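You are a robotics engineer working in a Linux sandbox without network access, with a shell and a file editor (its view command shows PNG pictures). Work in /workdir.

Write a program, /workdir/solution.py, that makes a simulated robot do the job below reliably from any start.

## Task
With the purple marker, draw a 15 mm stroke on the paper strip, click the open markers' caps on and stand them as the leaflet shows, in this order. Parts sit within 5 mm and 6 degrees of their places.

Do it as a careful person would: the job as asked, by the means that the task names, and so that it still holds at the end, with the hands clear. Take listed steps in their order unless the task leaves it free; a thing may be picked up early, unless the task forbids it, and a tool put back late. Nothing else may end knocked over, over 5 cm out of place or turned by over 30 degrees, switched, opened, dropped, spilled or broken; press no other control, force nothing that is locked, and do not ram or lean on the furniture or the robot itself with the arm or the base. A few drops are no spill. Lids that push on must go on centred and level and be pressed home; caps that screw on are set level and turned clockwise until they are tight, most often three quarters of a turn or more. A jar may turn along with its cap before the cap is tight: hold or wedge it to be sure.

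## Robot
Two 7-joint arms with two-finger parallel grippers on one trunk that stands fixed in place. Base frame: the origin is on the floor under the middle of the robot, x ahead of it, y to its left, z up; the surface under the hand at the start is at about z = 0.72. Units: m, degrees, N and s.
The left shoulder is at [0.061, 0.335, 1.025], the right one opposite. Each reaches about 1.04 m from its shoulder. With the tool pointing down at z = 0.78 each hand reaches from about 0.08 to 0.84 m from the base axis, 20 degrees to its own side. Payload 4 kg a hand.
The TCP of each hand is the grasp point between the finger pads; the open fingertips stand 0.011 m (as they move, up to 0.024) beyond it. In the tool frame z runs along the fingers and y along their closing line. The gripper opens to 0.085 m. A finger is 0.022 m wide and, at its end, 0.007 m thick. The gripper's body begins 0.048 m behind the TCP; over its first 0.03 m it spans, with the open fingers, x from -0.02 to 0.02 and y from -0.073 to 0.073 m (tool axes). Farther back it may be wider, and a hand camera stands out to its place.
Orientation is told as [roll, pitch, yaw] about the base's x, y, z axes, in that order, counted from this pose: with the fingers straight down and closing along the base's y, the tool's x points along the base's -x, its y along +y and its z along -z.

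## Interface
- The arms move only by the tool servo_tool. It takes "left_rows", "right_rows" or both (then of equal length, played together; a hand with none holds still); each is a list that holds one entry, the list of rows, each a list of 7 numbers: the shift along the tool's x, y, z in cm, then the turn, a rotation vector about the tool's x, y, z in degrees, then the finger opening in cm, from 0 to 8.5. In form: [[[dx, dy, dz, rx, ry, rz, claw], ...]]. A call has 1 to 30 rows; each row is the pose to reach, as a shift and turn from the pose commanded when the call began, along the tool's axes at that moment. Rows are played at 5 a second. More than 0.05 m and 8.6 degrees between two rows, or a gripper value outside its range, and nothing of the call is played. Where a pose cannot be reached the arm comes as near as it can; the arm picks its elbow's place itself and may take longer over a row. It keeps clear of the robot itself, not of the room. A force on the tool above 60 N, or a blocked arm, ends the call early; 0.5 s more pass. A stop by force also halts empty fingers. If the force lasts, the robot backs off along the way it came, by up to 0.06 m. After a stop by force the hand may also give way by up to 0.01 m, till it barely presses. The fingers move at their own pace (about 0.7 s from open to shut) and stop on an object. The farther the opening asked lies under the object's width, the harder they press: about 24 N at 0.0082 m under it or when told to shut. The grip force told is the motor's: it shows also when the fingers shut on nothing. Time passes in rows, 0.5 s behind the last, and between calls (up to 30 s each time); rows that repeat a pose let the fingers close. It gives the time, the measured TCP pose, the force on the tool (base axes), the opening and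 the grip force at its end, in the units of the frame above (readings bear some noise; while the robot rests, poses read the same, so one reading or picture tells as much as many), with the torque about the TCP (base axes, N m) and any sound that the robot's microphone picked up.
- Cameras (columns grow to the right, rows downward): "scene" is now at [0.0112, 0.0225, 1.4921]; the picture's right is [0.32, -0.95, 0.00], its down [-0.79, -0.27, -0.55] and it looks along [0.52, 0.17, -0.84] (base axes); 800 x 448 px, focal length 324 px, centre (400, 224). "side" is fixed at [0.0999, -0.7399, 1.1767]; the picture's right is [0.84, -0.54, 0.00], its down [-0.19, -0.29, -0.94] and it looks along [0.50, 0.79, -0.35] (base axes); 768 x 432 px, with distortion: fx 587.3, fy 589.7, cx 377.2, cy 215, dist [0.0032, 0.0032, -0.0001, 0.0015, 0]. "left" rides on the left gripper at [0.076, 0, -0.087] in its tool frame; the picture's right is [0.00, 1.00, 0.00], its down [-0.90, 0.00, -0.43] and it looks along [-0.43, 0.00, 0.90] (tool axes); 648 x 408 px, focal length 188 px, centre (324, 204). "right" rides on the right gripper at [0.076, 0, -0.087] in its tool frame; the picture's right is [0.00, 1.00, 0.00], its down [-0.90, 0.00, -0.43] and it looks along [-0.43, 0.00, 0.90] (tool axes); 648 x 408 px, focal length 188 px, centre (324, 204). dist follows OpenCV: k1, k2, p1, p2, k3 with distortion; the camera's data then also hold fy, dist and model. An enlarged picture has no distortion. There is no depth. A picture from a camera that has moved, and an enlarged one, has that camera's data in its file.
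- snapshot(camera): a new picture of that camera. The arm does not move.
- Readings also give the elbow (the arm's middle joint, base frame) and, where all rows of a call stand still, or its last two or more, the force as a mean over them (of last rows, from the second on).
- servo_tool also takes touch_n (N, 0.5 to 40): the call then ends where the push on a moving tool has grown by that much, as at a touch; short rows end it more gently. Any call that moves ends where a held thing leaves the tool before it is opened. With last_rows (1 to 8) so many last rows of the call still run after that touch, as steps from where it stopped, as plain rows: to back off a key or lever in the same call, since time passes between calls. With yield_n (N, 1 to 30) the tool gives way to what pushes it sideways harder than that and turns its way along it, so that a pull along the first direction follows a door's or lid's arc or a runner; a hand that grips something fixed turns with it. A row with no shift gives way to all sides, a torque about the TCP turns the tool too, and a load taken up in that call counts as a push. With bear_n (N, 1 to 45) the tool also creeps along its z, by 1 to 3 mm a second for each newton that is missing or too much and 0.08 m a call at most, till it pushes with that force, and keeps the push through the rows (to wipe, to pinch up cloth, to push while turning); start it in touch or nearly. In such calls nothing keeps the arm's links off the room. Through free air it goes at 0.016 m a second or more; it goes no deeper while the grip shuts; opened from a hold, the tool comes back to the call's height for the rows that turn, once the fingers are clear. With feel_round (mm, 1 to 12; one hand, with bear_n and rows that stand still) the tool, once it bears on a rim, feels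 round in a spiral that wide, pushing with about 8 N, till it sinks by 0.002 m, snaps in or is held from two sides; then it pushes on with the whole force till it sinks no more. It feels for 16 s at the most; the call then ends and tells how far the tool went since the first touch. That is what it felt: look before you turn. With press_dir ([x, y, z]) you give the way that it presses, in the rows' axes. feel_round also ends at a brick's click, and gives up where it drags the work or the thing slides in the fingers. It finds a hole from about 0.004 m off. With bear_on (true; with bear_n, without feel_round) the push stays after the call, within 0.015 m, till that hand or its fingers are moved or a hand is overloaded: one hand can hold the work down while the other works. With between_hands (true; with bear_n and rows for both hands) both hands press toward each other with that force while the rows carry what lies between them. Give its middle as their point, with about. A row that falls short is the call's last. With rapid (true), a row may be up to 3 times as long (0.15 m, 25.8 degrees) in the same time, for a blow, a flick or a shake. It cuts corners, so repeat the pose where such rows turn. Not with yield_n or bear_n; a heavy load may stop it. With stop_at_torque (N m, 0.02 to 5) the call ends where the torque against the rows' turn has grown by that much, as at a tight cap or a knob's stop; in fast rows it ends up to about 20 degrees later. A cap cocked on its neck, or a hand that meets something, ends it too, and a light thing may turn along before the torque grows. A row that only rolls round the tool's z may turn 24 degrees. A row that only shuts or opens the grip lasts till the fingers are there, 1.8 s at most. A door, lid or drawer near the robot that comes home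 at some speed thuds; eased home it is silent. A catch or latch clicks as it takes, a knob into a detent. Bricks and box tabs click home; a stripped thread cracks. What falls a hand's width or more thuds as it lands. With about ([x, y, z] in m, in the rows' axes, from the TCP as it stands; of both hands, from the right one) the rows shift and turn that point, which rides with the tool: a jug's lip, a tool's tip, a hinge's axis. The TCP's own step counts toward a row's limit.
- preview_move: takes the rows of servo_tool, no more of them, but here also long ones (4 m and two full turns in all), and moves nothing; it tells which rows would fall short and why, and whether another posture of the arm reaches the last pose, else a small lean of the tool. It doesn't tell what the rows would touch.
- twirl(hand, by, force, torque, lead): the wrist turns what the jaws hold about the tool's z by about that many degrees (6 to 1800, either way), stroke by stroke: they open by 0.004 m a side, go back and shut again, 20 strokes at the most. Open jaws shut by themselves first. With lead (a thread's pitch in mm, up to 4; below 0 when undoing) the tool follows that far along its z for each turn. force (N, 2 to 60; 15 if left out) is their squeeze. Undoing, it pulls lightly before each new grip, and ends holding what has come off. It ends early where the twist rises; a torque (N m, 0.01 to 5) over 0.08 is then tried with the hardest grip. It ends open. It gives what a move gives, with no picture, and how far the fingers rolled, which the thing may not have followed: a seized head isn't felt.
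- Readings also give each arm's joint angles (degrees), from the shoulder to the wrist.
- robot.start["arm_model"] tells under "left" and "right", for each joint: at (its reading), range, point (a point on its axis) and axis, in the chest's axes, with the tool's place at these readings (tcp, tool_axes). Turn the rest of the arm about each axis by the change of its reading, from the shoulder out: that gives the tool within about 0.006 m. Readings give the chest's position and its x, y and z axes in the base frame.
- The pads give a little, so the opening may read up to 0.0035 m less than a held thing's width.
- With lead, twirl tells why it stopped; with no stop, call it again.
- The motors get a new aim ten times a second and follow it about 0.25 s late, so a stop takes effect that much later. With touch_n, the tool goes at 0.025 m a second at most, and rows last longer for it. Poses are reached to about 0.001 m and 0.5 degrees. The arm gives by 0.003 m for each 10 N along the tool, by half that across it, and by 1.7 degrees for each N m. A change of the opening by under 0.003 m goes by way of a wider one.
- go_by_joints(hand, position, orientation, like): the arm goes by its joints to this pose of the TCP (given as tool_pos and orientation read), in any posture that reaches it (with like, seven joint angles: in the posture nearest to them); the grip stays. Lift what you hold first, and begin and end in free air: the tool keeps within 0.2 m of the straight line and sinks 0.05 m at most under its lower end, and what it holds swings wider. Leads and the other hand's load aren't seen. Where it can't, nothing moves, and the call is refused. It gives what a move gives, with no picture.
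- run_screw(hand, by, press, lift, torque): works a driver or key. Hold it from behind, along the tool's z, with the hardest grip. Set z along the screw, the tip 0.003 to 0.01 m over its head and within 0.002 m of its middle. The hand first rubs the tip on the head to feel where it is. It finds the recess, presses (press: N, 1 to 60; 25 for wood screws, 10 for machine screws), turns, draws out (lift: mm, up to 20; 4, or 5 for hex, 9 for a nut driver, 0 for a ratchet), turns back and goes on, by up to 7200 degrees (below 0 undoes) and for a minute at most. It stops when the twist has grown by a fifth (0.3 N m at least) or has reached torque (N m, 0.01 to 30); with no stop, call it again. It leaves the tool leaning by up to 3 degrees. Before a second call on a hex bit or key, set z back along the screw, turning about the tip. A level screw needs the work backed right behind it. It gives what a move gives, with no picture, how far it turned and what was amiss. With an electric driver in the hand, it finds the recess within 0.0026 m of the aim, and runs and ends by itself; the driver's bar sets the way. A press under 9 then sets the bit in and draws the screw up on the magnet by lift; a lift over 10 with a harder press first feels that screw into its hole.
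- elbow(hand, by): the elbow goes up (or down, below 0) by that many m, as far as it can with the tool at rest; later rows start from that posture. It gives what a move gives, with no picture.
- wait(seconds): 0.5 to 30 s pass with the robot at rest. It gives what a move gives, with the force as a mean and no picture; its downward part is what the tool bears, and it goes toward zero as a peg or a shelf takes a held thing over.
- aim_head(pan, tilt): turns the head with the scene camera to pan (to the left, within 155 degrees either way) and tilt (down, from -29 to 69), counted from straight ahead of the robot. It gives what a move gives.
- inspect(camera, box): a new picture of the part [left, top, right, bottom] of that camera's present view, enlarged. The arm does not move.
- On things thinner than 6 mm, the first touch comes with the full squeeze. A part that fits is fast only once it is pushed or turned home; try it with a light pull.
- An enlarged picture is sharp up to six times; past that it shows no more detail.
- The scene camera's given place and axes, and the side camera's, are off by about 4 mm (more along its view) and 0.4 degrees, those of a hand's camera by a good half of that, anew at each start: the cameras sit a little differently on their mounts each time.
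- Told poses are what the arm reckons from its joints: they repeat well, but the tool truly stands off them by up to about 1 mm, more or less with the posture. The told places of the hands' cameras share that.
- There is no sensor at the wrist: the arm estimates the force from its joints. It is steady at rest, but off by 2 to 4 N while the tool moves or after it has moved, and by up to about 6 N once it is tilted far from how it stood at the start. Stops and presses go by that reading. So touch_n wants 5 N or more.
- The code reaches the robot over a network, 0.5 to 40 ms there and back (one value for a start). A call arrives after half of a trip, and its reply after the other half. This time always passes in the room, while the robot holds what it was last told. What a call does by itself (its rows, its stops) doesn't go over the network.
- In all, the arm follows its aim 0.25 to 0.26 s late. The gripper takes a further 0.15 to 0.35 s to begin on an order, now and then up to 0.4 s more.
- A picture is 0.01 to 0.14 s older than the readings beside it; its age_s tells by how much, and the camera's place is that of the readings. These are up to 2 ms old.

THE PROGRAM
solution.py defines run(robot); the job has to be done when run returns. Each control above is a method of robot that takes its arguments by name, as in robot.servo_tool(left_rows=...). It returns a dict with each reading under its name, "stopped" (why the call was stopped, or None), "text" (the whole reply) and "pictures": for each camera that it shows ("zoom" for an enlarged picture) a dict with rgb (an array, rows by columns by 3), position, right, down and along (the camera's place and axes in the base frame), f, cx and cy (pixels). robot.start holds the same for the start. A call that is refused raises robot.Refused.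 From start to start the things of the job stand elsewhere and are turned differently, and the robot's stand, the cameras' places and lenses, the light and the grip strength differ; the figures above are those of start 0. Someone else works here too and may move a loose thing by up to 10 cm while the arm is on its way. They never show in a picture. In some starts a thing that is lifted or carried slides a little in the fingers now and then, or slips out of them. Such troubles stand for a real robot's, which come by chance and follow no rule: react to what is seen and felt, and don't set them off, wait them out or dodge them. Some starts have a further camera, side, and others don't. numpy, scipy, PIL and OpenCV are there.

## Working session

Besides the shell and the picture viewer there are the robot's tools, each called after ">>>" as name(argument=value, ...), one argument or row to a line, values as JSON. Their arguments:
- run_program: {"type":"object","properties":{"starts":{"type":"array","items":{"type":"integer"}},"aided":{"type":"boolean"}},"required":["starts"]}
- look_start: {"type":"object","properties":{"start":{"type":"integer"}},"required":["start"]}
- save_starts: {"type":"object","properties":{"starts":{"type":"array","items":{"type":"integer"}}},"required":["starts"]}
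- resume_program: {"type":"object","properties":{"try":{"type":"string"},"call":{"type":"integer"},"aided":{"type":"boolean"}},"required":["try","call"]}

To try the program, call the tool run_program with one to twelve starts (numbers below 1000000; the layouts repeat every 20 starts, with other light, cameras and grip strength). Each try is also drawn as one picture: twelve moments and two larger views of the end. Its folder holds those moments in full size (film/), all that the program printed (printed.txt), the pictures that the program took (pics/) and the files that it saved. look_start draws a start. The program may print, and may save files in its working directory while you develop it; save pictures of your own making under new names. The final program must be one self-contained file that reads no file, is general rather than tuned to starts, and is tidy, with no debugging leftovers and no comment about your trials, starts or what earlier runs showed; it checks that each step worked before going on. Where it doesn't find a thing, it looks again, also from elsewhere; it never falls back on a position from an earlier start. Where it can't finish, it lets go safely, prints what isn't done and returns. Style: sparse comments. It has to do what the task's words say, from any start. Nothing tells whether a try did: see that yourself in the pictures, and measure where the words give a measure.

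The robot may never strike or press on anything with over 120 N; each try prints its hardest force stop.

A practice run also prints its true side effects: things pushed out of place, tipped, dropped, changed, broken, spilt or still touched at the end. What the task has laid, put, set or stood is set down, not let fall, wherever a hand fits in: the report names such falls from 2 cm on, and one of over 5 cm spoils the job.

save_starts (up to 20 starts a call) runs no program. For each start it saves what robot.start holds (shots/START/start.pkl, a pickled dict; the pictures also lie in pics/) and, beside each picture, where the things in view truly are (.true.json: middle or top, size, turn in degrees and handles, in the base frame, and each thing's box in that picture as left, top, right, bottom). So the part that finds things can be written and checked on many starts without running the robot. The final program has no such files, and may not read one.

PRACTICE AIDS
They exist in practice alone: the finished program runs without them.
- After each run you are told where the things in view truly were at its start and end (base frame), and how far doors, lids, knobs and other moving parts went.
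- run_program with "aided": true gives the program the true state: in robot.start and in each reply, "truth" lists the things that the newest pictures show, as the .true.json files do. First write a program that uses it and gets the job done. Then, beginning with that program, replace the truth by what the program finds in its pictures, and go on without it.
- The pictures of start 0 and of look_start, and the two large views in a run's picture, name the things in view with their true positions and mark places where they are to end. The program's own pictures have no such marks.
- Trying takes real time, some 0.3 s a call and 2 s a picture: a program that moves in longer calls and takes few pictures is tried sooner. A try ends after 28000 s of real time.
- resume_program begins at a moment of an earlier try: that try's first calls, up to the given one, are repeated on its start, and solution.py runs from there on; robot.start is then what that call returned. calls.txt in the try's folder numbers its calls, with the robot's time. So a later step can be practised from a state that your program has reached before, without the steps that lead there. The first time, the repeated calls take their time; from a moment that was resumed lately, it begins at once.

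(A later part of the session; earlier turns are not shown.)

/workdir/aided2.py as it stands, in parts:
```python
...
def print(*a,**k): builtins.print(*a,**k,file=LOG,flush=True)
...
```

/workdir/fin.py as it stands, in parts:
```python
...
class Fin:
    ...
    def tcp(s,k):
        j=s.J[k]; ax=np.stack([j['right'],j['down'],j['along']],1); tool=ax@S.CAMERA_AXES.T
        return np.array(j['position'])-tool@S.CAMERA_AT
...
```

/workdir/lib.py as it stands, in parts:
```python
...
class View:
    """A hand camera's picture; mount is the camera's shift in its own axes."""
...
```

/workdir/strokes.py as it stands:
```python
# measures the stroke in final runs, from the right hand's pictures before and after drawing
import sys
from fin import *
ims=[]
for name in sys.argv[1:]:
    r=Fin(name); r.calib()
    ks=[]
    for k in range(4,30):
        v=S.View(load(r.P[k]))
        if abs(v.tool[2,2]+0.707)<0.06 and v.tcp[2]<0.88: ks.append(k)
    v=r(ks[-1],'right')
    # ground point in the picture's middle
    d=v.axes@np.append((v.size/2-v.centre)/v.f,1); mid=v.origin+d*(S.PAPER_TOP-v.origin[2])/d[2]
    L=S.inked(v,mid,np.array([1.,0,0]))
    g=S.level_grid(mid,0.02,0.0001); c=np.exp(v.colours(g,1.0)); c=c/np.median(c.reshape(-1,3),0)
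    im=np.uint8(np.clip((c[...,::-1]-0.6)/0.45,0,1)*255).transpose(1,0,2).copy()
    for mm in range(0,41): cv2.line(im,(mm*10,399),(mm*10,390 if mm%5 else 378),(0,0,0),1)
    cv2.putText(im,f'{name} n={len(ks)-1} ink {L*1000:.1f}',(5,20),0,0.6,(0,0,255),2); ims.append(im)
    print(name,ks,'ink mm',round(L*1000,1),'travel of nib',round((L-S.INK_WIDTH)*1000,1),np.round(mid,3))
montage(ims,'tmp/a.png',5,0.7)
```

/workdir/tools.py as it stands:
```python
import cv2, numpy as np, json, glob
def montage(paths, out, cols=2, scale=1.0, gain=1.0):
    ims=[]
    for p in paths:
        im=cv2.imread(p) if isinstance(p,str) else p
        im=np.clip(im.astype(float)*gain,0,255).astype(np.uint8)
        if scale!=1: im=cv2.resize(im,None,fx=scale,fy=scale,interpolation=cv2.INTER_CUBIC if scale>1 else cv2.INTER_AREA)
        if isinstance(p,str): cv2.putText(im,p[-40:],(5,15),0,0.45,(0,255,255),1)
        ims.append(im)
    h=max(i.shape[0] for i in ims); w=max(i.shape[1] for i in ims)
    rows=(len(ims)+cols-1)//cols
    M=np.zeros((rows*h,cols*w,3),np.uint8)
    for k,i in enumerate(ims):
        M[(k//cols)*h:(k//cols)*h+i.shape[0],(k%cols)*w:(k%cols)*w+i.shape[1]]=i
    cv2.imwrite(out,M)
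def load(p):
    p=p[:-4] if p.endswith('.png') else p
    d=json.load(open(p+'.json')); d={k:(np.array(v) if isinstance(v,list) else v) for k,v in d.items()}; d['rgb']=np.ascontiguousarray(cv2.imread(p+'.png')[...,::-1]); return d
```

>>> run_program(
  starts=[421365,470127,739029,204716,432779,210080,952448,100286,848923,574681,487132,140990],
  aided=true,
)

```text
start 421365: the program ran to its end; ended at 130 s after 77 calls; force stops 0; side effects: set purple is still touched; picture: runs/040_start421365/film.png
truly, at the start (base frame, m): purple marker middle [0.508, -0.132, 0.738], turned -92.0 degrees; paper strip middle [0.675, 0.023, 0.724], its own corners [[0.526, 0.069, 0.72], [0.527, -0.024, 0.738], [0.824, -0.022, 0.733], [0.823, 0.073, 0.72]], 100% lying open; bamboo stand middle [0.561, 0.176, 0.743], turned 109.0 degrees; yellow marker middle [0.505, -0.225, 0.738], turned -92.0 degrees; orange marker middle [0.511, -0.07, 0.738], turned -92.0 degrees; pink marker middle [0.502, -0.287, 0.738], turned -92.0 degrees; lime marker middle [0.506, -0.194, 0.738], turned -92.0 degrees; teal marker middle [0.51, -0.101, 0.738], turned -92.0 degrees; brown marker middle [0.503, -0.254, 0.738], turned -92.0 degrees; grey marker middle [0.507, -0.163, 0.738], turned -92.0 degrees; yellow marker cap middle [0.529, 0.411, 0.745], turned -92.0 degrees; orange marker cap middle [0.571, 0.367, 0.745], turned -92.0 degrees; pink marker cap middle [0.532, 0.495, 0.745], turned -92.0 degrees; purple marker cap middle [0.574, 0.451, 0.745], turned -92.0 degrees; lime marker cap middle [0.527, 0.369, 0.745], turned -92.0 degrees; teal marker cap middle [0.576, 0.493, 0.745], turned -92.0 degrees
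truly, at the end (base frame, m): purple marker middle [0.634, -0.281, 1.008], turned -63.0 degrees; paper strip middle [0.675, 0.02, 0.724], its own corners [[0.526, 0.069, 0.72], [0.526, -0.024, 0.738], [0.823, -0.027, 0.733], [0.823, 0.067, 0.72]], 99% lying open; bamboo stand middle [0.561, 0.176, 0.743], turned 109.0 degrees; yellow marker middle [0.504, -0.226, 0.738], turned -92.0 degrees; orange marker middle [0.511, -0.071, 0.738], turned -92.0 degrees; pink marker middle [0.502, -0.288, 0.738], turned -92.0 degrees; lime marker middle [0.506, -0.195, 0.738], turned -92.0 degrees; teal marker middle [0.509, -0.102, 0.738], turned -92.0 degrees; brown marker middle [0.503, -0.255, 0.738], turned -92.0 degrees; grey marker middle [0.507, -0.164, 0.738], turned -92.0 degrees; yellow marker cap middle [0.529, 0.411, 0.745], turned -92.0 degrees; orange marker cap middle [0.571, 0.367, 0.745], turned -92.0 degrees; pink marker cap middle [0.532, 0.495, 0.745], turned -92.0 degrees; purple marker cap middle [0.574, 0.451, 0.745], turned -92.0 degrees; lime marker cap middle [0.527, 0.369, 0.745], turned -92.0 degrees; teal marker cap middle [0.576, 0.493, 0.745], turned -92.0 degrees

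start 470127: the program ran to its end; ended at 123 s after 72 calls; force stops 0; side effects: set purple is still touched; picture: runs/040_start470127/film.png
truly, at the start (base frame, m): purple marker middle [0.572, -0.124, 0.738], turned -86.0 degrees; paper strip middle [0.675, 0.023, 0.724], its own corners [[0.526, 0.069, 0.72], [0.527, -0.024, 0.738], [0.824, -0.022, 0.733], [0.823, 0.073, 0.72]], 100% lying open; bamboo stand middle [0.629, 0.192, 0.745], turned -174.0 degrees; yellow marker middle [0.578, -0.217, 0.738], turned -86.0 degrees; orange marker middle [0.568, -0.062, 0.738], turned -86.0 degrees; pink marker middle [0.582, -0.278, 0.738], turned -86.0 degrees; lime marker middle [0.576, -0.186, 0.738], turned -86.0 degrees; teal marker middle [0.57, -0.093, 0.738], turned -86.0 degrees; brown marker middle [0.58, -0.246, 0.738], turned -86.0 degrees; grey marker middle [0.574, -0.155, 0.738], turned -86.0 degrees; yellow marker cap middle [0.537, 0.418, 0.745], turned -86.0 degrees; orange marker cap middle [0.583, 0.379, 0.745], turned -86.0 degrees; pink marker cap middle [0.532, 0.502, 0.745], turned -86.0 degrees; purple marker cap middle [0.578, 0.463, 0.745], turned -86.0 degrees; lime marker cap middle [0.539, 0.376, 0.745], turned -86.0 degrees; teal marker cap middle [0.575, 0.505, 0.745], turned -86.0 degrees
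truly, at the end (base frame, m): purple marker middle [0.634, -0.281, 1.007], turned -63.0 degrees; paper strip middle [0.675, 0.023, 0.724], its own corners [[0.525, 0.068, 0.72], [0.527, -0.025, 0.738], [0.824, -0.022, 0.733], [0.822, 0.073, 0.72]], 100% lying open; bamboo stand middle [0.629, 0.192, 0.745], turned -174.0 degrees; yellow marker middle [0.578, -0.217, 0.738], turned -86.0 degrees; orange marker middle [0.568, -0.063, 0.738], turned -86.0 degrees; pink marker middle [0.582, -0.279, 0.738], turned -86.0 degrees; lime marker middle [0.576, -0.186, 0.738], turned -86.0 degrees; teal marker middle [0.57, -0.094, 0.738], turned -86.0 degrees; brown marker middle [0.58, -0.247, 0.738], turned -86.0 degrees; grey marker middle [0.574, -0.155, 0.738], turned -86.0 degrees; yellow marker cap middle [0.537, 0.418, 0.745], turned -86.0 degrees; orange marker cap middle [0.583, 0.379, 0.745], turned -86.0 degrees; pink marker cap middle [0.532, 0.502, 0.745], turned -86.0 degrees; purple marker cap middle [0.578, 0.463, 0.745], turned -86.0 degrees; lime marker cap middle [0.539, 0.376, 0.745], turned -86.0 degrees; teal marker cap middle [0.575, 0.505, 0.745], turned -86.0 degrees

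start 739029: the program ran to its end; ended at 167 s after 103 calls; force stops 0; side effects: set purple is still touched; picture: runs/040_start739029/film.png
truly, at the start (base frame, m): purple marker middle [0.593, -0.213, 0.738], turned -91.0 degrees; paper strip middle [0.715, -0.023, 0.724], its own corners [[0.569, 0.031, 0.722], [0.565, -0.063, 0.735], [0.861, -0.067, 0.75], [0.866, 0.02, 0.72]], 100% lying open; bamboo stand middle [0.691, 0.163, 0.745], turned -9.0 degrees; yellow marker middle [0.591, -0.306, 0.738], turned -91.0 degrees; orange marker middle [0.594, -0.151, 0.738], turned -91.0 degrees; pink marker middle [0.59, -0.368, 0.738], turned -91.0 degrees; lime marker middle [0.592, -0.275, 0.738], turned -91.0 degrees; teal marker middle [0.594, -0.182, 0.738], turned -91.0 degrees; brown marker middle [0.591, -0.335, 0.738], turned -91.0 degrees; grey marker middle [0.593, -0.244, 0.738], turned -91.0 degrees; yellow marker cap middle [0.601, 0.331, 0.745], turned -91.0 degrees; orange marker cap middle [0.645, 0.288, 0.745], turned -91.0 degrees; pink marker cap middle [0.603, 0.415, 0.745], turned -91.0 degrees; purple marker cap middle [0.646, 0.372, 0.745], turned -91.0 degrees; lime marker cap middle [0.601, 0.289, 0.745], turned -91.0 degrees; teal marker cap middle [0.647, 0.414, 0.745], turned -91.0 degrees
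truly, at the end (base frame, m): purple marker middle [0.634, -0.28, 1.008], turned -62.0 degrees; paper strip middle [0.715, -0.022, 0.724], its own corners [[0.568, 0.031, 0.722], [0.565, -0.063, 0.735], [0.86, -0.067, 0.75], [0.865, 0.02, 0.72]], 100% lying open; bamboo stand middle [0.691, 0.163, 0.745], turned -9.0 degrees; yellow marker middle [0.591, -0.307, 0.738], turned -91.0 degrees; orange marker middle [0.594, -0.152, 0.738], turned -91.0 degrees; pink marker middle [0.59, -0.369, 0.738], turned -91.0 degrees; lime marker middle [0.592, -0.276, 0.738], turned -91.0 degrees; teal marker middle [0.593, -0.183, 0.738], turned -91.0 degrees; brown marker middle [0.591, -0.336, 0.738], turned -91.0 degrees; grey marker middle [0.592, -0.245, 0.738], turned -91.0 degrees; yellow marker cap middle [0.601, 0.331, 0.745], turned -91.0 degrees; orange marker cap middle [0.645, 0.288, 0.745], turned -91.0 degrees; pink marker cap middle [0.603, 0.415, 0.745], turned -91.0 degrees; purple marker cap middle [0.646, 0.372, 0.745], turned -91.0 degrees; lime marker cap middle [0.601, 0.289, 0.745], turned -91.0 degrees; teal marker cap middle [0.647, 0.414, 0.745], turned -91.0 degrees

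start 204716: the program ran to its end; ended at 126 s after 74 calls; force stops 0; side effects: set purple is still touched; picture: runs/040_start204716/film.png
truly, at the start (base frame, m): purple marker middle [0.529, -0.164, 0.738], turned -88.0 degrees; paper strip middle [0.625, 0.023, 0.724], its own corners [[0.476, 0.069, 0.72], [0.477, -0.024, 0.738], [0.774, -0.022, 0.733], [0.773, 0.073, 0.72]], 100% lying open; bamboo stand middle [0.492, 0.143, 0.743], turned 36.0 degrees; yellow marker middle [0.532, -0.257, 0.738], turned -88.0 degrees; orange marker middle [0.527, -0.102, 0.738], turned -88.0 degrees; pink marker middle [0.534, -0.319, 0.738], turned -88.0 degrees; lime marker middle [0.531, -0.226, 0.738], turned -88.0 degrees; teal marker middle [0.528, -0.133, 0.738], turned -88.0 degrees; brown marker middle [0.533, -0.286, 0.738], turned -88.0 degrees; grey marker middle [0.53, -0.195, 0.738], turned -88.0 degrees; yellow marker cap middle [0.509, 0.379, 0.745], turned -88.0 degrees; orange marker cap middle [0.554, 0.339, 0.745], turned -88.0 degrees; pink marker cap middle [0.506, 0.463, 0.745], turned -88.0 degrees; purple marker cap middle [0.552, 0.423, 0.745], turned -88.0 degrees; lime marker cap middle [0.51, 0.337, 0.745], turned -88.0 degrees; teal marker cap middle [0.55, 0.464, 0.745], turned -88.0 degrees
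truly, at the end (base frame, m): purple marker middle [0.633, -0.281, 1.006], turned -63.0 degrees; paper strip middle [0.625, 0.022, 0.724], its own corners [[0.476, 0.068, 0.72], [0.477, -0.025, 0.738], [0.774, -0.023, 0.733], [0.773, 0.072, 0.72]], 100% lying open; bamboo stand middle [0.492, 0.143, 0.743], turned 36.0 degrees; yellow marker middle [0.532, -0.257, 0.738], turned -88.0 degrees; orange marker middle [0.527, -0.102, 0.738], turned -88.0 degrees; pink marker middle [0.534, -0.319, 0.738], turned -88.0 degrees; lime marker middle [0.531, -0.226, 0.738], turned -88.0 degrees; teal marker middle [0.528, -0.133, 0.738], turned -88.0 degrees; brown marker middle [0.533, -0.287, 0.738], turned -88.0 degrees; grey marker middle [0.53, -0.195, 0.738], turned -88.0 degrees; yellow marker cap middle [0.509, 0.379, 0.745], turned -88.0 degrees; orange marker cap middle [0.554, 0.339, 0.745], turned -88.0 degrees; pink marker cap middle [0.506, 0.463, 0.745], turned -88.0 degrees; purple marker cap middle [0.552, 0.423, 0.745], turned -88.0 degrees; lime marker cap middle [0.51, 0.337, 0.745], turned -88.0 degrees; teal marker cap middle [0.55, 0.464, 0.745], turned -88.0 degrees

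start 432779: the program ran to its end; ended at 121 s after 73 calls; force stops 0; side effects: set purple is still touched; picture: runs/040_start432779/film.png
truly, at the start (base frame, m): purple marker middle [0.635, -0.245, 0.738], turned -88.0 degrees; paper strip middle [0.725, -0.077, 0.724], its own corners [[0.576, -0.032, 0.72], [0.577, -0.124, 0.738], [0.874, -0.122, 0.733], [0.873, -0.027, 0.72]], 100% lying open; bamboo stand middle [0.642, 0.077, 0.744], turned 157.0 degrees; yellow marker middle [0.638, -0.338, 0.738], turned -88.0 degrees; orange marker middle [0.634, -0.183, 0.738], turned -88.0 degrees; pink marker middle [0.64, -0.4, 0.738], turned -88.0 degrees; lime marker middle [0.637, -0.307, 0.738], turned -88.0 degrees; teal marker middle [0.635, -0.214, 0.738], turned -88.0 degrees; brown marker middle [0.639, -0.367, 0.738], turned -88.0 degrees; grey marker middle [0.636, -0.275, 0.738], turned -88.0 degrees; yellow marker cap middle [0.619, 0.298, 0.745], turned -88.0 degrees; orange marker cap middle [0.664, 0.258, 0.745], turned -88.0 degrees; pink marker cap middle [0.616, 0.382, 0.745], turned -88.0 degrees; purple marker cap middle [0.662, 0.342, 0.745], turned -88.0 degrees; lime marker cap middle [0.62, 0.256, 0.745], turned -88.0 degrees; teal marker cap middle [0.66, 0.384, 0.745], turned -88.0 degrees
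truly, at the end (base frame, m): purple marker middle [0.632, -0.28, 1.009], turned -62.0 degrees; paper strip middle [0.724, -0.078, 0.724], its own corners [[0.576, -0.031, 0.72], [0.576, -0.124, 0.738], [0.873, -0.124, 0.733], [0.873, -0.029, 0.72]], 100% lying open; bamboo stand middle [0.642, 0.077, 0.744], turned 157.0 degrees; yellow marker middle [0.638, -0.338, 0.738], turned -88.0 degrees; orange marker middle [0.634, -0.183, 0.738], turned -88.0 degrees; pink marker middle [0.64, -0.399, 0.738], turned -88.0 degrees; lime marker middle [0.637, -0.307, 0.738], turned -88.0 degrees; teal marker middle [0.635, -0.214, 0.738], turned -88.0 degrees; brown marker middle [0.639, -0.367, 0.738], turned -88.0 degrees; grey marker middle [0.636, -0.275, 0.738], turned -88.0 degrees; yellow marker cap middle [0.619, 0.298, 0.745], turned -88.0 degrees; orange marker cap middle [0.664, 0.258, 0.745], turned -88.0 degrees; pink marker cap middle [0.616, 0.382, 0.745], turned -88.0 degrees; purple marker cap middle [0.662, 0.342, 0.745], turned -88.0 degrees; lime marker cap middle [0.62, 0.256, 0.745], turned -88.0 degrees; teal marker cap middle [0.66, 0.384, 0.745], turned -88.0 degrees

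start 210080: the program ran to its end; ended at 125 s after 73 calls; force stops 0; side effects: set purple is still touched; picture: runs/040_start210080/film.png
truly, at the start (base frame, m): purple marker middle [0.485, -0.075, 0.738], turned -94.0 degrees; paper strip middle [0.625, 0.072, 0.724], its own corners [[0.476, 0.118, 0.722], [0.477, 0.024, 0.736], [0.774, 0.028, 0.733], [0.773, 0.123, 0.721]], 100% lying open; bamboo stand middle [0.54, 0.195, 0.743], turned -87.0 degrees; yellow marker middle [0.479, -0.168, 0.738], turned -94.0 degrees; orange marker middle [0.488, -0.013, 0.738], turned -93.0 degrees; pink marker middle [0.475, -0.23, 0.738], turned -94.0 degrees; lime marker middle [0.481, -0.137, 0.738], turned -94.0 degrees; teal marker middle [0.487, -0.044, 0.738], turned -94.0 degrees; brown marker middle [0.477, -0.197, 0.738], turned -94.0 degrees; grey marker middle [0.483, -0.106, 0.738], turned -93.0 degrees; yellow marker cap middle [0.516, 0.467, 0.745], turned -94.0 degrees; orange marker cap middle [0.558, 0.423, 0.745], turned -94.0 degrees; pink marker cap middle [0.521, 0.551, 0.745], turned -94.0 degrees; purple marker cap middle [0.563, 0.507, 0.745], turned -94.0 degrees; lime marker cap middle [0.514, 0.426, 0.745], turned -94.0 degrees; teal marker cap middle [0.565, 0.549, 0.745], turned -94.0 degrees
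truly, at the end (base frame, m): purple marker middle [0.632, -0.28, 1.006], turned -63.0 degrees; paper strip middle [0.625, 0.072, 0.724], its own corners [[0.476, 0.118, 0.722], [0.477, 0.024, 0.736], [0.774, 0.028, 0.733], [0.773, 0.123, 0.721]], 100% lying open; bamboo stand middle [0.54, 0.195, 0.743], turned -87.0 degrees; yellow marker middle [0.479, -0.168, 0.738], turned -94.0 degrees; orange marker middle [0.488, -0.013, 0.738], turned -94.0 degrees; pink marker middle [0.475, -0.23, 0.738], turned -94.0 degrees; lime marker middle [0.481, -0.137, 0.738], turned -94.0 degrees; teal marker middle [0.486, -0.044, 0.738], turned -94.0 degrees; brown marker middle [0.477, -0.198, 0.738], turned -94.0 degrees; grey marker middle [0.483, -0.106, 0.738], turned -94.0 degrees; yellow marker cap middle [0.516, 0.467, 0.745], turned -94.0 degrees; orange marker cap middle [0.558, 0.423, 0.745], turned -94.0 degrees; pink marker cap middle [0.521, 0.551, 0.745], turned -94.0 degrees; purple marker cap middle [0.563, 0.507, 0.745], turned -94.0 degrees; lime marker cap middle [0.514, 0.426, 0.745], turned -94.0 degrees; teal marker cap middle [0.565, 0.549, 0.745], turned -94.0 degrees

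start 952448: the program ran to its end; ended at 129 s after 75 calls; force stops 0; side effects: set purple is still touched; picture: runs/040_start952448/film.png
truly, at the start (base frame, m): purple marker middle [0.443, -0.237, 0.738], turned -90.0 degrees; paper strip middle [0.575, -0.077, 0.724], its own corners [[0.426, -0.032, 0.722], [0.427, -0.126, 0.735], [0.724, -0.122, 0.732], [0.723, -0.027, 0.721]], 100% lying open; bamboo stand middle [0.467, 0.003, 0.743], turned -137.0 degrees; yellow marker middle [0.442, -0.33, 0.738], turned -90.0 degrees; orange marker middle [0.443, -0.175, 0.738], turned -90.0 degrees; pink marker middle [0.442, -0.392, 0.738], turned -90.0 degrees; lime marker middle [0.442, -0.299, 0.738], turned -90.0 degrees; teal marker middle [0.443, -0.206, 0.738], turned -90.0 degrees; brown marker middle [0.442, -0.359, 0.738], turned -90.0 degrees; grey marker middle [0.442, -0.268, 0.738], turned -90.0 degrees; yellow marker cap middle [0.444, 0.307, 0.745], turned -90.0 degrees; orange marker cap middle [0.487, 0.264, 0.745], turned -90.0 degrees; pink marker cap middle [0.444, 0.391, 0.745], turned -90.0 degrees; purple marker cap middle [0.488, 0.348, 0.745], turned -90.0 degrees; lime marker cap middle [0.443, 0.265, 0.745], turned -90.0 degrees; teal marker cap middle [0.488, 0.39, 0.745], turned -90.0 degrees
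truly, at the end (base frame, m): purple marker middle [0.633, -0.281, 1.007], turned -63.0 degrees; paper strip middle [0.575, -0.077, 0.724], its own corners [[0.426, -0.032, 0.722], [0.428, -0.127, 0.733], [0.725, -0.122, 0.732], [0.723, -0.027, 0.721]], 100% lying open; bamboo stand middle [0.467, 0.003, 0.743], turned -137.0 degrees; yellow marker middle [0.442, -0.33, 0.738], turned -90.0 degrees; orange marker middle [0.443, -0.175, 0.738], turned -90.0 degrees; pink marker middle [0.442, -0.392, 0.738], turned -90.0 degrees; lime marker middle [0.442, -0.299, 0.738], turned -90.0 degrees; teal marker middle [0.443, -0.206, 0.738], turned -90.0 degrees; brown marker middle [0.442, -0.359, 0.738], turned -90.0 degrees; grey marker middle [0.442, -0.268, 0.738], turned -90.0 degrees; yellow marker cap middle [0.444, 0.307, 0.745], turned -90.0 degrees; orange marker cap middle [0.487, 0.264, 0.745], turned -90.0 degrees; pink marker cap middle [0.444, 0.391, 0.745], turned -90.0 degrees; purple marker cap middle [0.488, 0.348, 0.745], turned -90.0 degrees; lime marker cap middle [0.443, 0.265, 0.745], turned -90.0 degrees; teal marker cap middle [0.488, 0.39, 0.745], turned -90.0 degrees

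start 100286: the program ran to its end; ended at 116 s after 71 calls; force stops 0; side effects: set purple is still touched; picture: runs/040_start100286/film.png
truly, at the start (base frame, m): purple marker middle [0.529, -0.279, 0.738], turned -90.0 degrees; paper strip middle [0.675, -0.078, 0.728], its own corners [[0.526, -0.034, 0.724], [0.536, -0.114, 0.769], [0.824, -0.12, 0.742], [0.821, -0.026, 0.724]], 96% lying open; bamboo stand middle [0.628, -0.004, 0.743], turned 104.0 degrees; yellow marker middle [0.528, -0.372, 0.738], turned -90.0 degrees; orange marker middle [0.529, -0.217, 0.738], turned -90.0 degrees; pink marker middle [0.528, -0.434, 0.738], turned -90.0 degrees; lime marker middle [0.529, -0.341, 0.738], turned -90.0 degrees; teal marker middle [0.529, -0.248, 0.738], turned -90.0 degrees; brown marker middle [0.528, -0.402, 0.738], turned -90.0 degrees; grey marker middle [0.529, -0.31, 0.738], turned -90.0 degrees; yellow marker cap middle [0.529, 0.264, 0.745], turned -90.0 degrees; orange marker cap middle [0.573, 0.222, 0.745], turned -90.0 degrees; pink marker cap middle [0.53, 0.348, 0.745], turned -90.0 degrees; purple marker cap middle [0.573, 0.306, 0.745], turned -90.0 degrees; lime marker cap middle [0.529, 0.222, 0.745], turned -90.0 degrees; teal marker cap middle [0.574, 0.348, 0.745], turned -90.0 degrees
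truly, at the end (base frame, m): purple marker middle [0.633, -0.281, 1.007], turned -63.0 degrees; paper strip middle [0.675, -0.081, 0.729], its own corners [[0.534, -0.034, 0.758], [0.553, -0.123, 0.784], [0.82, -0.129, 0.73], [0.82, -0.033, 0.723]], 95% lying open; bamboo stand middle [0.629, -0.003, 0.743], turned 105.0 degrees; yellow marker middle [0.528, -0.373, 0.738], turned -90.0 degrees; orange marker middle [0.529, -0.218, 0.738], turned -90.0 degrees; pink marker middle [0.528, -0.435, 0.738], turned -90.0 degrees; lime marker middle [0.528, -0.342, 0.738], turned -90.0 degrees; teal marker middle [0.529, -0.249, 0.738], turned -90.0 degrees; brown marker middle [0.528, -0.402, 0.738], turned -90.0 degrees; grey marker middle [0.529, -0.31, 0.738], turned -90.0 degrees; yellow marker cap middle [0.529, 0.264, 0.745], turned -90.0 degrees; orange marker cap middle [0.573, 0.222, 0.745], turned -90.0 degrees; pink marker cap middle [0.53, 0.348, 0.745], turned -90.0 degrees; purple marker cap middle [0.573, 0.306, 0.745], turned -90.0 degrees; lime marker cap middle [0.529, 0.222, 0.745], turned -90.0 degrees; teal marker cap middle [0.574, 0.348, 0.745], turned -90.0 degrees

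start 848923: the program ran to its end; ended at 116 s after 73 calls; force stops 0; side effects: set purple is still touched; picture: runs/040_start848923/film.png
truly, at the start (base frame, m): purple marker middle [0.539, -0.126, 0.738], turned -89.0 degrees; paper strip middle [0.676, 0.023, 0.726], its own corners [[0.526, 0.066, 0.723], [0.529, -0.026, 0.744], [0.826, -0.02, 0.734], [0.822, 0.075, 0.72]], 100% lying open; bamboo stand middle [0.656, 0.123, 0.745], turned -52.0 degrees; yellow marker middle [0.54, -0.219, 0.738], turned -89.0 degrees; orange marker middle [0.539, -0.064, 0.738], turned -89.0 degrees; pink marker middle [0.541, -0.281, 0.738], turned -89.0 degrees; lime marker middle [0.54, -0.188, 0.738], turned -89.0 degrees; teal marker middle [0.539, -0.095, 0.738], turned -89.0 degrees; brown marker middle [0.541, -0.248, 0.738], turned -89.0 degrees; grey marker middle [0.54, -0.157, 0.738], turned -89.0 degrees; yellow marker cap middle [0.532, 0.417, 0.745], turned -89.0 degrees; orange marker cap middle [0.577, 0.376, 0.745], turned -89.0 degrees; pink marker cap middle [0.531, 0.501, 0.745], turned -89.0 degrees; purple marker cap middle [0.576, 0.46, 0.745], turned -89.0 degrees; lime marker cap middle [0.533, 0.375, 0.745], turned -89.0 degrees; teal marker cap middle [0.575, 0.502, 0.745], turned -89.0 degrees
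truly, at the end (base frame, m): purple marker middle [0.564, -0.281, 1.007], turned -60.0 degrees; paper strip middle [0.676, 0.023, 0.726], its own corners [[0.526, 0.066, 0.723], [0.53, -0.026, 0.744], [0.826, -0.019, 0.734], [0.823, 0.075, 0.72]], 100% lying open; bamboo stand middle [0.656, 0.123, 0.745], turned -52.0 degrees; yellow marker middle [0.54, -0.219, 0.738], turned -89.0 degrees; orange marker middle [0.539, -0.064, 0.738], turned -89.0 degrees; pink marker middle [0.541, -0.281, 0.738], turned -89.0 degrees; lime marker middle [0.54, -0.188, 0.738], turned -89.0 degrees; teal marker middle [0.539, -0.095, 0.738], turned -89.0 degrees; brown marker middle [0.541, -0.248, 0.738], turned -89.0 degrees; grey marker middle [0.54, -0.157, 0.738], turned -89.0 degrees; yellow marker cap middle [0.532, 0.417, 0.745], turned -89.0 degrees; orange marker cap middle [0.577, 0.376, 0.745], turned -89.0 degrees; pink marker cap middle [0.531, 0.501, 0.745], turned -89.0 degrees; purple marker cap middle [0.576, 0.46, 0.745], turned -89.0 degrees; lime marker cap middle [0.533, 0.375, 0.745], turned -89.0 degrees; teal marker cap middle [0.575, 0.502, 0.745], turned -89.0 degrees

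start 574681: the program ran to its end; ended at 132 s after 75 calls; force stops 0; side effects: set purple is still touched; picture: runs/040_start574681/film.png
truly, at the start (base frame, m): purple marker middle [0.566, -0.268, 0.738], turned -94.0 degrees; paper strip middle [0.725, -0.128, 0.724], its own corners [[0.576, -0.082, 0.722], [0.578, -0.175, 0.739], [0.869, -0.168, 0.747], [0.872, -0.077, 0.727]], 100% lying open; bamboo stand middle [0.624, 0.001, 0.743], turned 99.0 degrees; yellow marker middle [0.558, -0.361, 0.738], turned -94.0 degrees; orange marker middle [0.57, -0.206, 0.738], turned -94.0 degrees; pink marker middle [0.554, -0.423, 0.738], turned -95.0 degrees; lime marker middle [0.561, -0.33, 0.738], turned -95.0 degrees; teal marker middle [0.568, -0.237, 0.738], turned -95.0 degrees; brown marker middle [0.556, -0.39, 0.738], turned -94.0 degrees; grey marker middle [0.563, -0.299, 0.738], turned -94.0 degrees; yellow marker cap middle [0.606, 0.274, 0.745], turned -94.0 degrees; orange marker cap middle [0.647, 0.228, 0.745], turned -94.0 degrees; pink marker cap middle [0.613, 0.357, 0.745], turned -94.0 degrees; purple marker cap middle [0.653, 0.312, 0.745], turned -94.0 degrees; lime marker cap middle [0.603, 0.232, 0.745], turned -94.0 degrees; teal marker cap middle [0.657, 0.354, 0.745], turned -94.0 degrees
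truly, at the end (base frame, m): purple marker middle [0.634, -0.28, 1.006], turned -62.0 degrees; paper strip middle [0.725, -0.127, 0.724], its own corners [[0.576, -0.083, 0.722], [0.579, -0.176, 0.739], [0.869, -0.167, 0.748], [0.873, -0.076, 0.727]], 100% lying open; bamboo stand middle [0.624, 0.001, 0.743], turned 99.0 degrees; yellow marker middle [0.558, -0.361, 0.738], turned -94.0 degrees; orange marker middle [0.57, -0.207, 0.738], turned -94.0 degrees; pink marker middle [0.553, -0.423, 0.738], turned -94.0 degrees; lime marker middle [0.561, -0.33, 0.738], turned -94.0 degrees; teal marker middle [0.568, -0.237, 0.738], turned -94.0 degrees; brown marker middle [0.556, -0.39, 0.738], turned -94.0 degrees; grey marker middle [0.563, -0.299, 0.738], turned -94.0 degrees; yellow marker cap middle [0.606, 0.274, 0.745], turned -94.0 degrees; orange marker cap middle [0.647, 0.228, 0.745], turned -94.0 degrees; pink marker cap middle [0.613, 0.357, 0.745], turned -94.0 degrees; purple marker cap middle [0.653, 0.312, 0.745], turned -94.0 degrees; lime marker cap middle [0.603, 0.232, 0.745], turned -94.0 degrees; teal marker cap middle [0.657, 0.354, 0.745], turned -94.0 degrees

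start 487132: the program ran to its end; ended at 130 s after 77 calls; force stops 0; side effects: set purple is still touched; picture: runs/040_start487132/film.png
truly, at the start (base frame, m): purple marker middle [0.549, -0.07, 0.738], turned -90.0 degrees; paper strip middle [0.675, 0.072, 0.726], its own corners [[0.527, 0.121, 0.72], [0.526, 0.029, 0.742], [0.823, 0.025, 0.737], [0.824, 0.119, 0.72]], 100% lying open; bamboo stand middle [0.644, 0.211, 0.743], turned 73.0 degrees; yellow marker middle [0.549, -0.163, 0.738], turned -90.0 degrees; orange marker middle [0.549, -0.008, 0.738], turned -90.0 degrees; pink marker middle [0.55, -0.225, 0.738], turned -90.0 degrees; lime marker middle [0.549, -0.132, 0.738], turned -90.0 degrees; teal marker middle [0.549, -0.039, 0.738], turned -90.0 degrees; brown marker middle [0.549, -0.192, 0.738], turned -90.0 degrees; grey marker middle [0.549, -0.101, 0.738], turned -90.0 degrees; yellow marker cap middle [0.545, 0.474, 0.745], turned -90.0 degrees; orange marker cap middle [0.589, 0.432, 0.745], turned -90.0 degrees; pink marker cap middle [0.545, 0.558, 0.745], turned -90.0 degrees; purple marker cap middle [0.589, 0.516, 0.745], turned -90.0 degrees; lime marker cap middle [0.545, 0.432, 0.745], turned -90.0 degrees; teal marker cap middle [0.589, 0.558, 0.745], turned -90.0 degrees
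truly, at the end (base frame, m): purple marker middle [0.632, -0.28, 1.009], turned -60.0 degrees; paper strip middle [0.675, 0.073, 0.726], its own corners [[0.528, 0.122, 0.72], [0.527, 0.031, 0.743], [0.823, 0.025, 0.737], [0.824, 0.119, 0.72]], 100% lying open; bamboo stand middle [0.644, 0.211, 0.743], turned 73.0 degrees; yellow marker middle [0.549, -0.163, 0.738], turned -90.0 degrees; orange marker middle [0.549, -0.008, 0.738], turned -90.0 degrees; pink marker middle [0.55, -0.225, 0.738], turned -90.0 degrees; lime marker middle [0.549, -0.132, 0.738], turned -90.0 degrees; teal marker middle [0.549, -0.039, 0.738], turned -90.0 degrees; brown marker middle [0.549, -0.192, 0.738], turned -90.0 degrees; grey marker middle [0.549, -0.101, 0.738], turned -90.0 degrees; yellow marker cap middle [0.545, 0.474, 0.745], turned -90.0 degrees; orange marker cap middle [0.589, 0.432, 0.745], turned -90.0 degrees; pink marker cap middle [0.545, 0.558, 0.745], turned -90.0 degrees; purple marker cap middle [0.589, 0.516, 0.745], turned -90.0 degrees; lime marker cap middle [0.545, 0.432, 0.745], turned -90.0 degrees; teal marker cap middle [0.589, 0.558, 0.745], turned -90.0 degrees

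start 140990: the program ran to its end; ended at 123 s after 76 calls; force stops 0; side effects: set purple is still touched; picture: runs/040_start140990/film.png
truly, at the start (base frame, m): purple marker middle [0.518, -0.216, 0.738], turned -88.0 degrees; paper strip middle [0.625, -0.027, 0.726], its own corners [[0.476, 0.018, 0.72], [0.477, -0.075, 0.738], [0.774, -0.071, 0.741], [0.773, 0.023, 0.724]], 100% lying open; bamboo stand middle [0.572, 0.063, 0.745], turned -23.0 degrees; yellow marker middle [0.521, -0.309, 0.738], turned -88.0 degrees; orange marker middle [0.517, -0.154, 0.738], turned -88.0 degrees; pink marker middle [0.522, -0.371, 0.738], turned -88.0 degrees; lime marker middle [0.52, -0.278, 0.738], turned -88.0 degrees; teal marker middle [0.517, -0.185, 0.738], turned -88.0 degrees; brown marker middle [0.522, -0.339, 0.738], turned -88.0 degrees; grey marker middle [0.519, -0.247, 0.738], turned -88.0 degrees; yellow marker cap middle [0.502, 0.327, 0.745], turned -88.0 degrees; orange marker cap middle [0.547, 0.286, 0.745], turned -88.0 degrees; pink marker cap middle [0.5, 0.411, 0.745], turned -88.0 degrees; purple marker cap middle [0.545, 0.37, 0.745], turned -88.0 degrees; lime marker cap middle [0.503, 0.285, 0.745], turned -88.0 degrees; teal marker cap middle [0.544, 0.412, 0.745], turned -88.0 degrees
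truly, at the end (base frame, m): purple marker middle [0.633, -0.28, 1.008], turned -63.0 degrees; paper strip middle [0.626, -0.028, 0.727], its own corners [[0.477, 0.017, 0.72], [0.478, -0.076, 0.738], [0.775, -0.07, 0.742], [0.773, 0.024, 0.724]], 100% lying open; bamboo stand middle [0.571, 0.062, 0.745], turned -23.0 degrees; yellow marker middle [0.521, -0.31, 0.738], turned -88.0 degrees; orange marker middle [0.517, -0.155, 0.738], turned -88.0 degrees; pink marker middle [0.522, -0.372, 0.738], turned -89.0 degrees; lime marker middle [0.52, -0.279, 0.738], turned -89.0 degrees; teal marker middle [0.517, -0.186, 0.738], turned -89.0 degrees; brown marker middle [0.521, -0.339, 0.738], turned -88.0 degrees; grey marker middle [0.519, -0.248, 0.738], turned -88.0 degrees; yellow marker cap middle [0.502, 0.327, 0.745], turned -88.0 degrees; orange marker cap middle [0.547, 0.286, 0.745], turned -88.0 degrees; pink marker cap middle [0.5, 0.411, 0.745], turned -88.0 degrees; purple marker cap middle [0.545, 0.37, 0.745], turned -88.0 degrees; lime marker cap middle [0.503, 0.285, 0.745], turned -88.0 degrees; teal marker cap middle [0.544, 0.412, 0.745], turned -88.0 degrees
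```

```bash
cd /workdir && python3 strip.py >/dev/null; sed -i 's/for k in range(4,30):/for k in range(4,min(30,len(r.P))):/' strokes.py; N="$(ls runs | grep -E '^040_')"; python3 strokes.py $N | cut -c1-70; for d in $N; do echo == $d; grep -E " touch | drawn |SETBACK|>>" runs/$d/log.txt | cut -c1-130; done
```

```text
040_start100286 [12, 13] ink mm 17.2 travel of nib 15.4 [ 0.748 -0.056
040_start140990 [12, 13] ink mm 17.0 travel of nib 15.2 [ 0.72  -0.025
040_start204716 [13, 14] ink mm 19.9 travel of nib 18.1 [0.677 0.039 0
040_start210080 [12, 13] ink mm 16.5 travel of nib 14.7 [0.705 0.091 0
040_start421365 [12, 13] ink mm 18.9 travel of nib 17.1 [0.706 0.039 0
040_start432779 [12, 13] ink mm 16.9 travel of nib 15.1 [ 0.758 -0.056
040_start470127 [12, 13] ink mm 17.2 travel of nib 15.4 [0.709 0.042 0
040_start487132 [12, 13] ink mm 17.6 travel of nib 15.8 [0.706 0.088 0
040_start574681 [12, 13] ink mm 17.6 travel of nib 15.8 [ 0.748 -0.108
040_start739029 [12, 13, 14] ink mm 18.0 travel of nib 16.2 [ 0.741 -0
040_start848923 [12, 13] ink mm 18.1 travel of nib 16.3 [0.55  0.034 0
040_start952448 [12, 13] ink mm 17.3 travel of nib 15.5 [ 0.678 -0.056
== 040_start100286
067/p12 touch [ 0.   0.  -0.5] [-2.2, -2.4, 3.6] [-0.2, -0.7, 1.8]
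069/p13 drawn 0 0.01545
== 040_start140990
071/p12 touch [ 0.  0. -1.] [2.8, 0.8, 3.0] [-2.3, 0.6, 7.8]
073/p13 drawn 0 0.01523
== 040_start204716
070/p13 touch [0.  0.  0.5] [-0.6, 0.2, 6.1] [0.5, 2.3, 7.4]
072/p14 drawn 0 0.01615
== 040_start210080
069/p12 touch [ 0.   0.  -0.5] [1.3, -2.1, 5.8] [0.4, 1.5, 7.0]
071/p13 drawn 0 0.0147
== 040_start421365
073/p12 touch [ 0.  0. -2.] [-2.5, 0.6, 3.3] [-1.0, -1.0, 6.8]
075/p13 drawn 0 0.01713
== 040_start432779
069/p12 touch [ 0.   0.  -0.5] [-1.2, -1.4, 5.3] [-2.8, 3.1, 7.6]
071/p13 drawn 0 0.01507
== 040_start470127
068/p12 touch [0. 0. 0.] [0.1, 1.3, 3.3] [-0.4, 0.6, 7.8]
070/p13 drawn 0 0.01544
== 040_start487132
073/p12 touch [ 0.   0.  -2.5] [-0.7, 0.3, 6.4] [1.0, -0.5, 7.3]
075/p13 drawn 0 0.01603
== 040_start574681
070/p12 touch [ 0.  0. -1.] [-0.7, 0.4, 3.0] [-0.3, 1.6, 6.3]
072/p13 drawn 0 0.01571
== 040_start739029
071/p12 touch [ 0.   0.  -1.5] [0.8, 0.3, 1.3] [-0.1, 2.6, 6.6]
073/p13 drawn 0 0.01427
099/p13 touch [ 0.   0.  -0.5] [0.5, 0.2, 2.7] [1.6, 2.1, 6.5]
101/p14 drawn 0.001 0.01628
== 040_start848923
069/p12 touch [ 0.  0. -1.] [-1.0, -0.7, 6.1] [-0.1, 1.1, -0.4]
071/p13 drawn 0 0.01624
== 040_start952448
071/p12 touch [ 0.  0. -1.] [3.1, 2.5, 2.2] [-0.2, 1.2, 6.4]
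073/p13 drawn 0 0.01553
```

View /workdir/tmp/a.png

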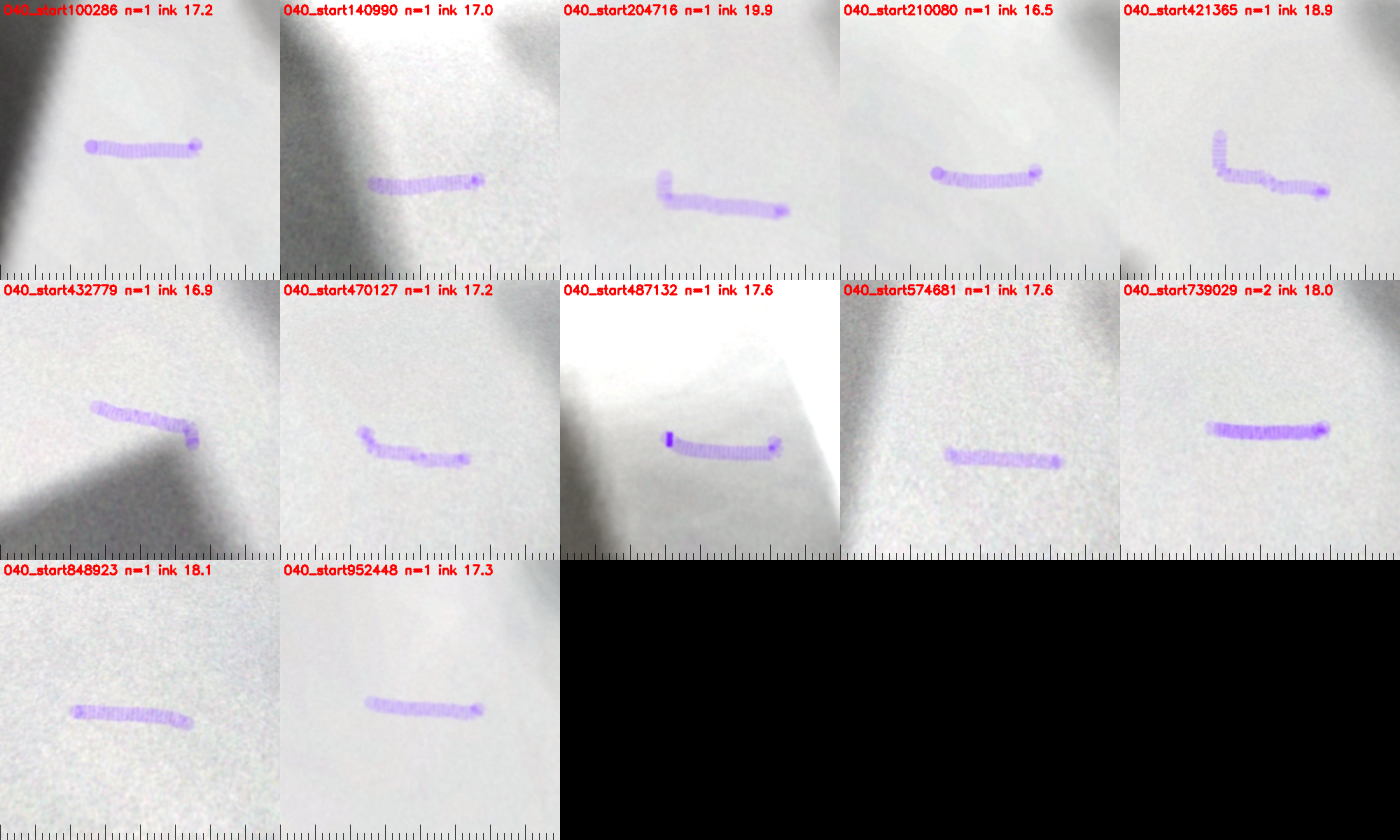

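```bash
cd /workdir && python3 - <<'E'
from fin import *
ims=[]
for s in ['470127','952448','574681','100286']:
  for n in ['038_start'+s,'040_start'+s]:
    r=Fin(n); p=r.P[13]
    im=cv2.imread(p); print(n,p,im.shape,len(np.unique(im.reshape(-1,3),axis=0)),__import__('os').path.getsize(p))
    im=im[104:304,174:474].copy(); im=cv2.resize(im,None,fx=1.4,fy=1.4); cv2.putText(im,n,(5,20),0,0.7,(0,0,255),2); ims.append(im)
montage(ims,'tmp/a.png',4,1,1.3)
E
ls runs/038_start470127/pics | head -8
```

```text
038_start470127 runs/038_start470127/pics/060_zoom.png (408, 648, 3) 6072 320771
040_start470127 runs/040_start470127/pics/087_zoom.png (408, 648, 3) 5551 320491
038_start952448 runs/038_start952448/pics/063_zoom.png (408, 648, 3) 2932 244859
040_start952448 runs/040_start952448/pics/092_zoom.png (408, 648, 3) 2881 244758
038_start574681 runs/038_start574681/pics/062_zoom.png (408, 648, 3) 10134 374487
040_start574681 runs/040_start574681/pics/090_zoom.png (408, 648, 3) 10951 374394
038_start100286 runs/038_start100286/pics/057_zoom.png (408, 648, 3) 4569 240834
040_start100286 runs/040_start100286/pics/086_zoom.png (408, 648, 3) 4618 241220
000_left.json
000_left.png
000_right.json
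000_right.png
000_scene.json
000_scene.png
000_side.json
000_side.png
```

View /workdir/tmp/a.png

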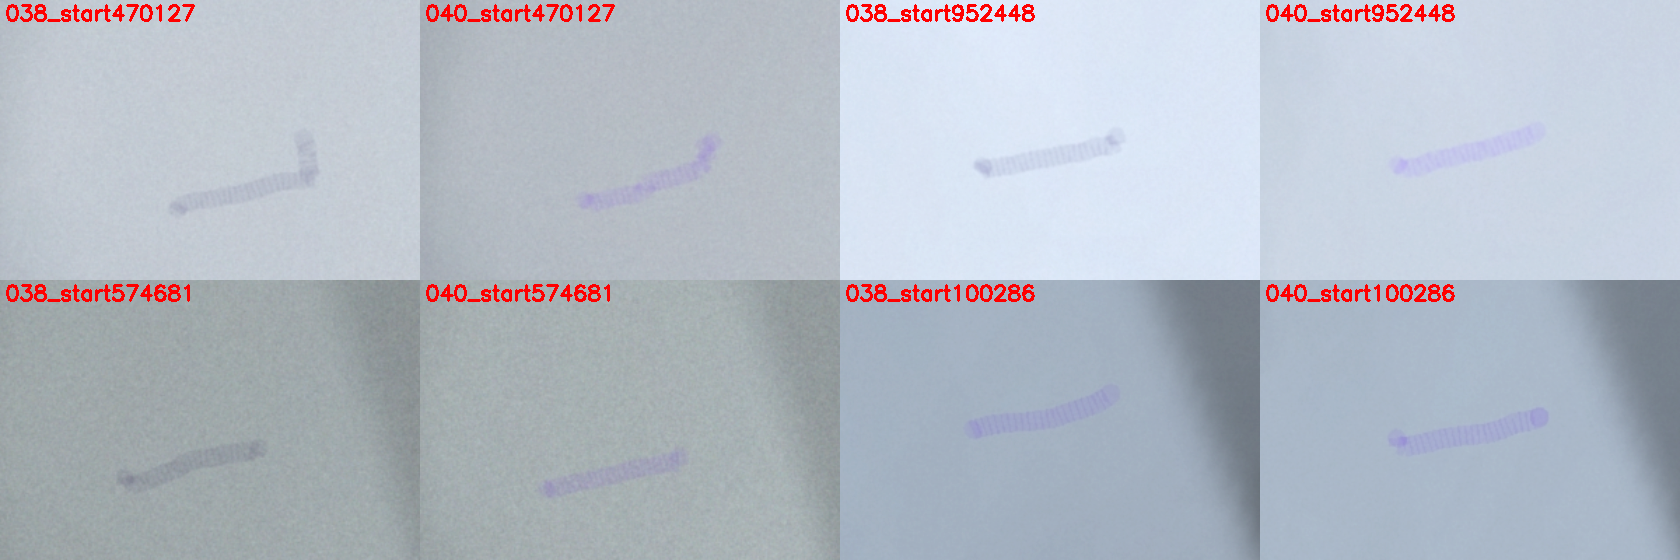

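```bash
cd /workdir && cat > inkcol.py <<'E'
import sys
from fin import *
for name in sys.argv[1:]:
  try:
    r=Fin(name)
    ks=[k for k in range(4,min(40,len(r.P))) if (lambda v:abs(v.tool[2,2]+0.707)<0.06 and v.tcp[2]<0.88)(S.View(load(r.P[k])))]
    out=[]
    for k in ks[1:]:
        im=cv2.GaussianBlur(cv2.imread(r.P[k])[...,::-1].astype(np.float32),(0,0),2)[120:290,200:450]
        bg=cv2.medianBlur(np.uint8(im),61).astype(np.float32)
        q=im/bg; g=q[...,1]; m=g<np.percentile(g,1.5)
        out.append(np.round(np.median(q[m],0),3).tolist())
    print(name,[[round(x,3) for x in o] for o in out], ['PURPLE' if o[2]-o[1]>0.055 else 'grey' for o in out])
  except Exception as e: print(name,'-',repr(e)[:60])
E
python3 inkcol.py $(ls runs | grep -E '^0(34|35|38|40|28|26)_')
```

```text
026_start386428 [[0.94, 0.93, 0.957]] ['grey']
026_start394801 [[0.943, 0.936, 0.964], [0.947, 0.88, 1.045], [0.927, 0.824, 1.067]] ['grey', 'PURPLE', 'PURPLE']
026_start529922 [[0.946, 0.938, 0.959]] ['grey']
026_start670307 [[0.932, 0.924, 0.954]] ['grey']
026_start754725 [[0.941, 0.934, 0.959]] ['grey']
026_start876440 [[0.937, 0.928, 0.957]] ['grey']
026_start910629 [[0.941, 0.933, 0.957]] ['grey']
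026_start914624 [[0.932, 0.933, 0.955]] ['grey']
026_start964983 [[0.937, 0.928, 0.953]] ['grey']
026_start98006 [[0.928, 0.921, 0.95]] ['grey']
028_start301 [[0.94, 0.931, 0.961], [0.952, 0.885, 1.039]] ['grey', 'PURPLE']
028_start303 [[0.939, 0.934, 0.964]] ['grey']
028_start306 [[0.972, 0.937, 1.028]] ['PURPLE']
028_start308 [[0.942, 0.934, 0.958]] ['grey']
028_start312 [[0.945, 0.934, 0.959]] ['grey']
028_start314 [[0.934, 0.925, 0.953]] ['grey']
028_start317 [[0.968, 0.926, 1.032]] ['PURPLE']
028_start319 [[0.918, 0.917, 0.921]] ['grey']
034_start421 [] []
034_start423 [] []
034_start425 [] []
034_start429 [] []
034_start431 [] []
034_start434 [] []
034_start437 [] []
034_start438 [] []
035_start422 [] []
035_start427 [] []
035_start429 [] []
035_start433 [] []
035_start436 [] []
038_start100286 [[0.97, 0.93, 1.029]] ['PURPLE']
038_start210080 [[0.939, 0.933, 0.959]] ['grey']
038_start421365 [[0.939, 0.928, 0.954]] ['grey']
038_start470127 [[0.939, 0.933, 0.961]] ['grey']
038_start522793 [[0.945, 0.937, 0.961]] ['grey']
038_start574681 [[0.932, 0.923, 0.954]] ['grey']
038_start707102 [[0.936, 0.931, 0.953]] ['grey']
038_start736684 [[0.97, 0.931, 1.03]] ['PURPLE']
038_start739029 [[0.936, 0.93, 0.959]] ['grey']
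038_start848923 [[0.937, 0.928, 0.961]] ['grey']
038_start952448 [[0.938, 0.933, 0.959]] ['grey']
040_start100286 [[0.967, 0.927, 1.033]] ['PURPLE']
040_start140990 [[0.972, 0.938, 1.029]] ['PURPLE']
040_start204716 [[0.972, 0.935, 1.023]] ['PURPLE']
040_start210080 [[0.967, 0.928, 1.032]] ['PURPLE']
040_start421365 [[0.969, 0.928, 1.031]] ['PURPLE']
040_start432779 [[0.966, 0.926, 1.028]] ['PURPLE']
040_start470127 [[0.966, 0.924, 1.033]] ['PURPLE']
040_start487132 [[0.972, 0.931, 1.029]] ['PURPLE']
040_start574681 [[0.971, 0.931, 1.029]] ['PURPLE']
040_start739029 [[0.97, 0.932, 1.029], [0.944, 0.863, 1.053]] ['PURPLE', 'PURPLE']
040_start848923 [[0.966, 0.929, 1.027]] ['PURPLE']
040_start952448 [[0.967, 0.937, 1.03]] ['PURPLE']
```

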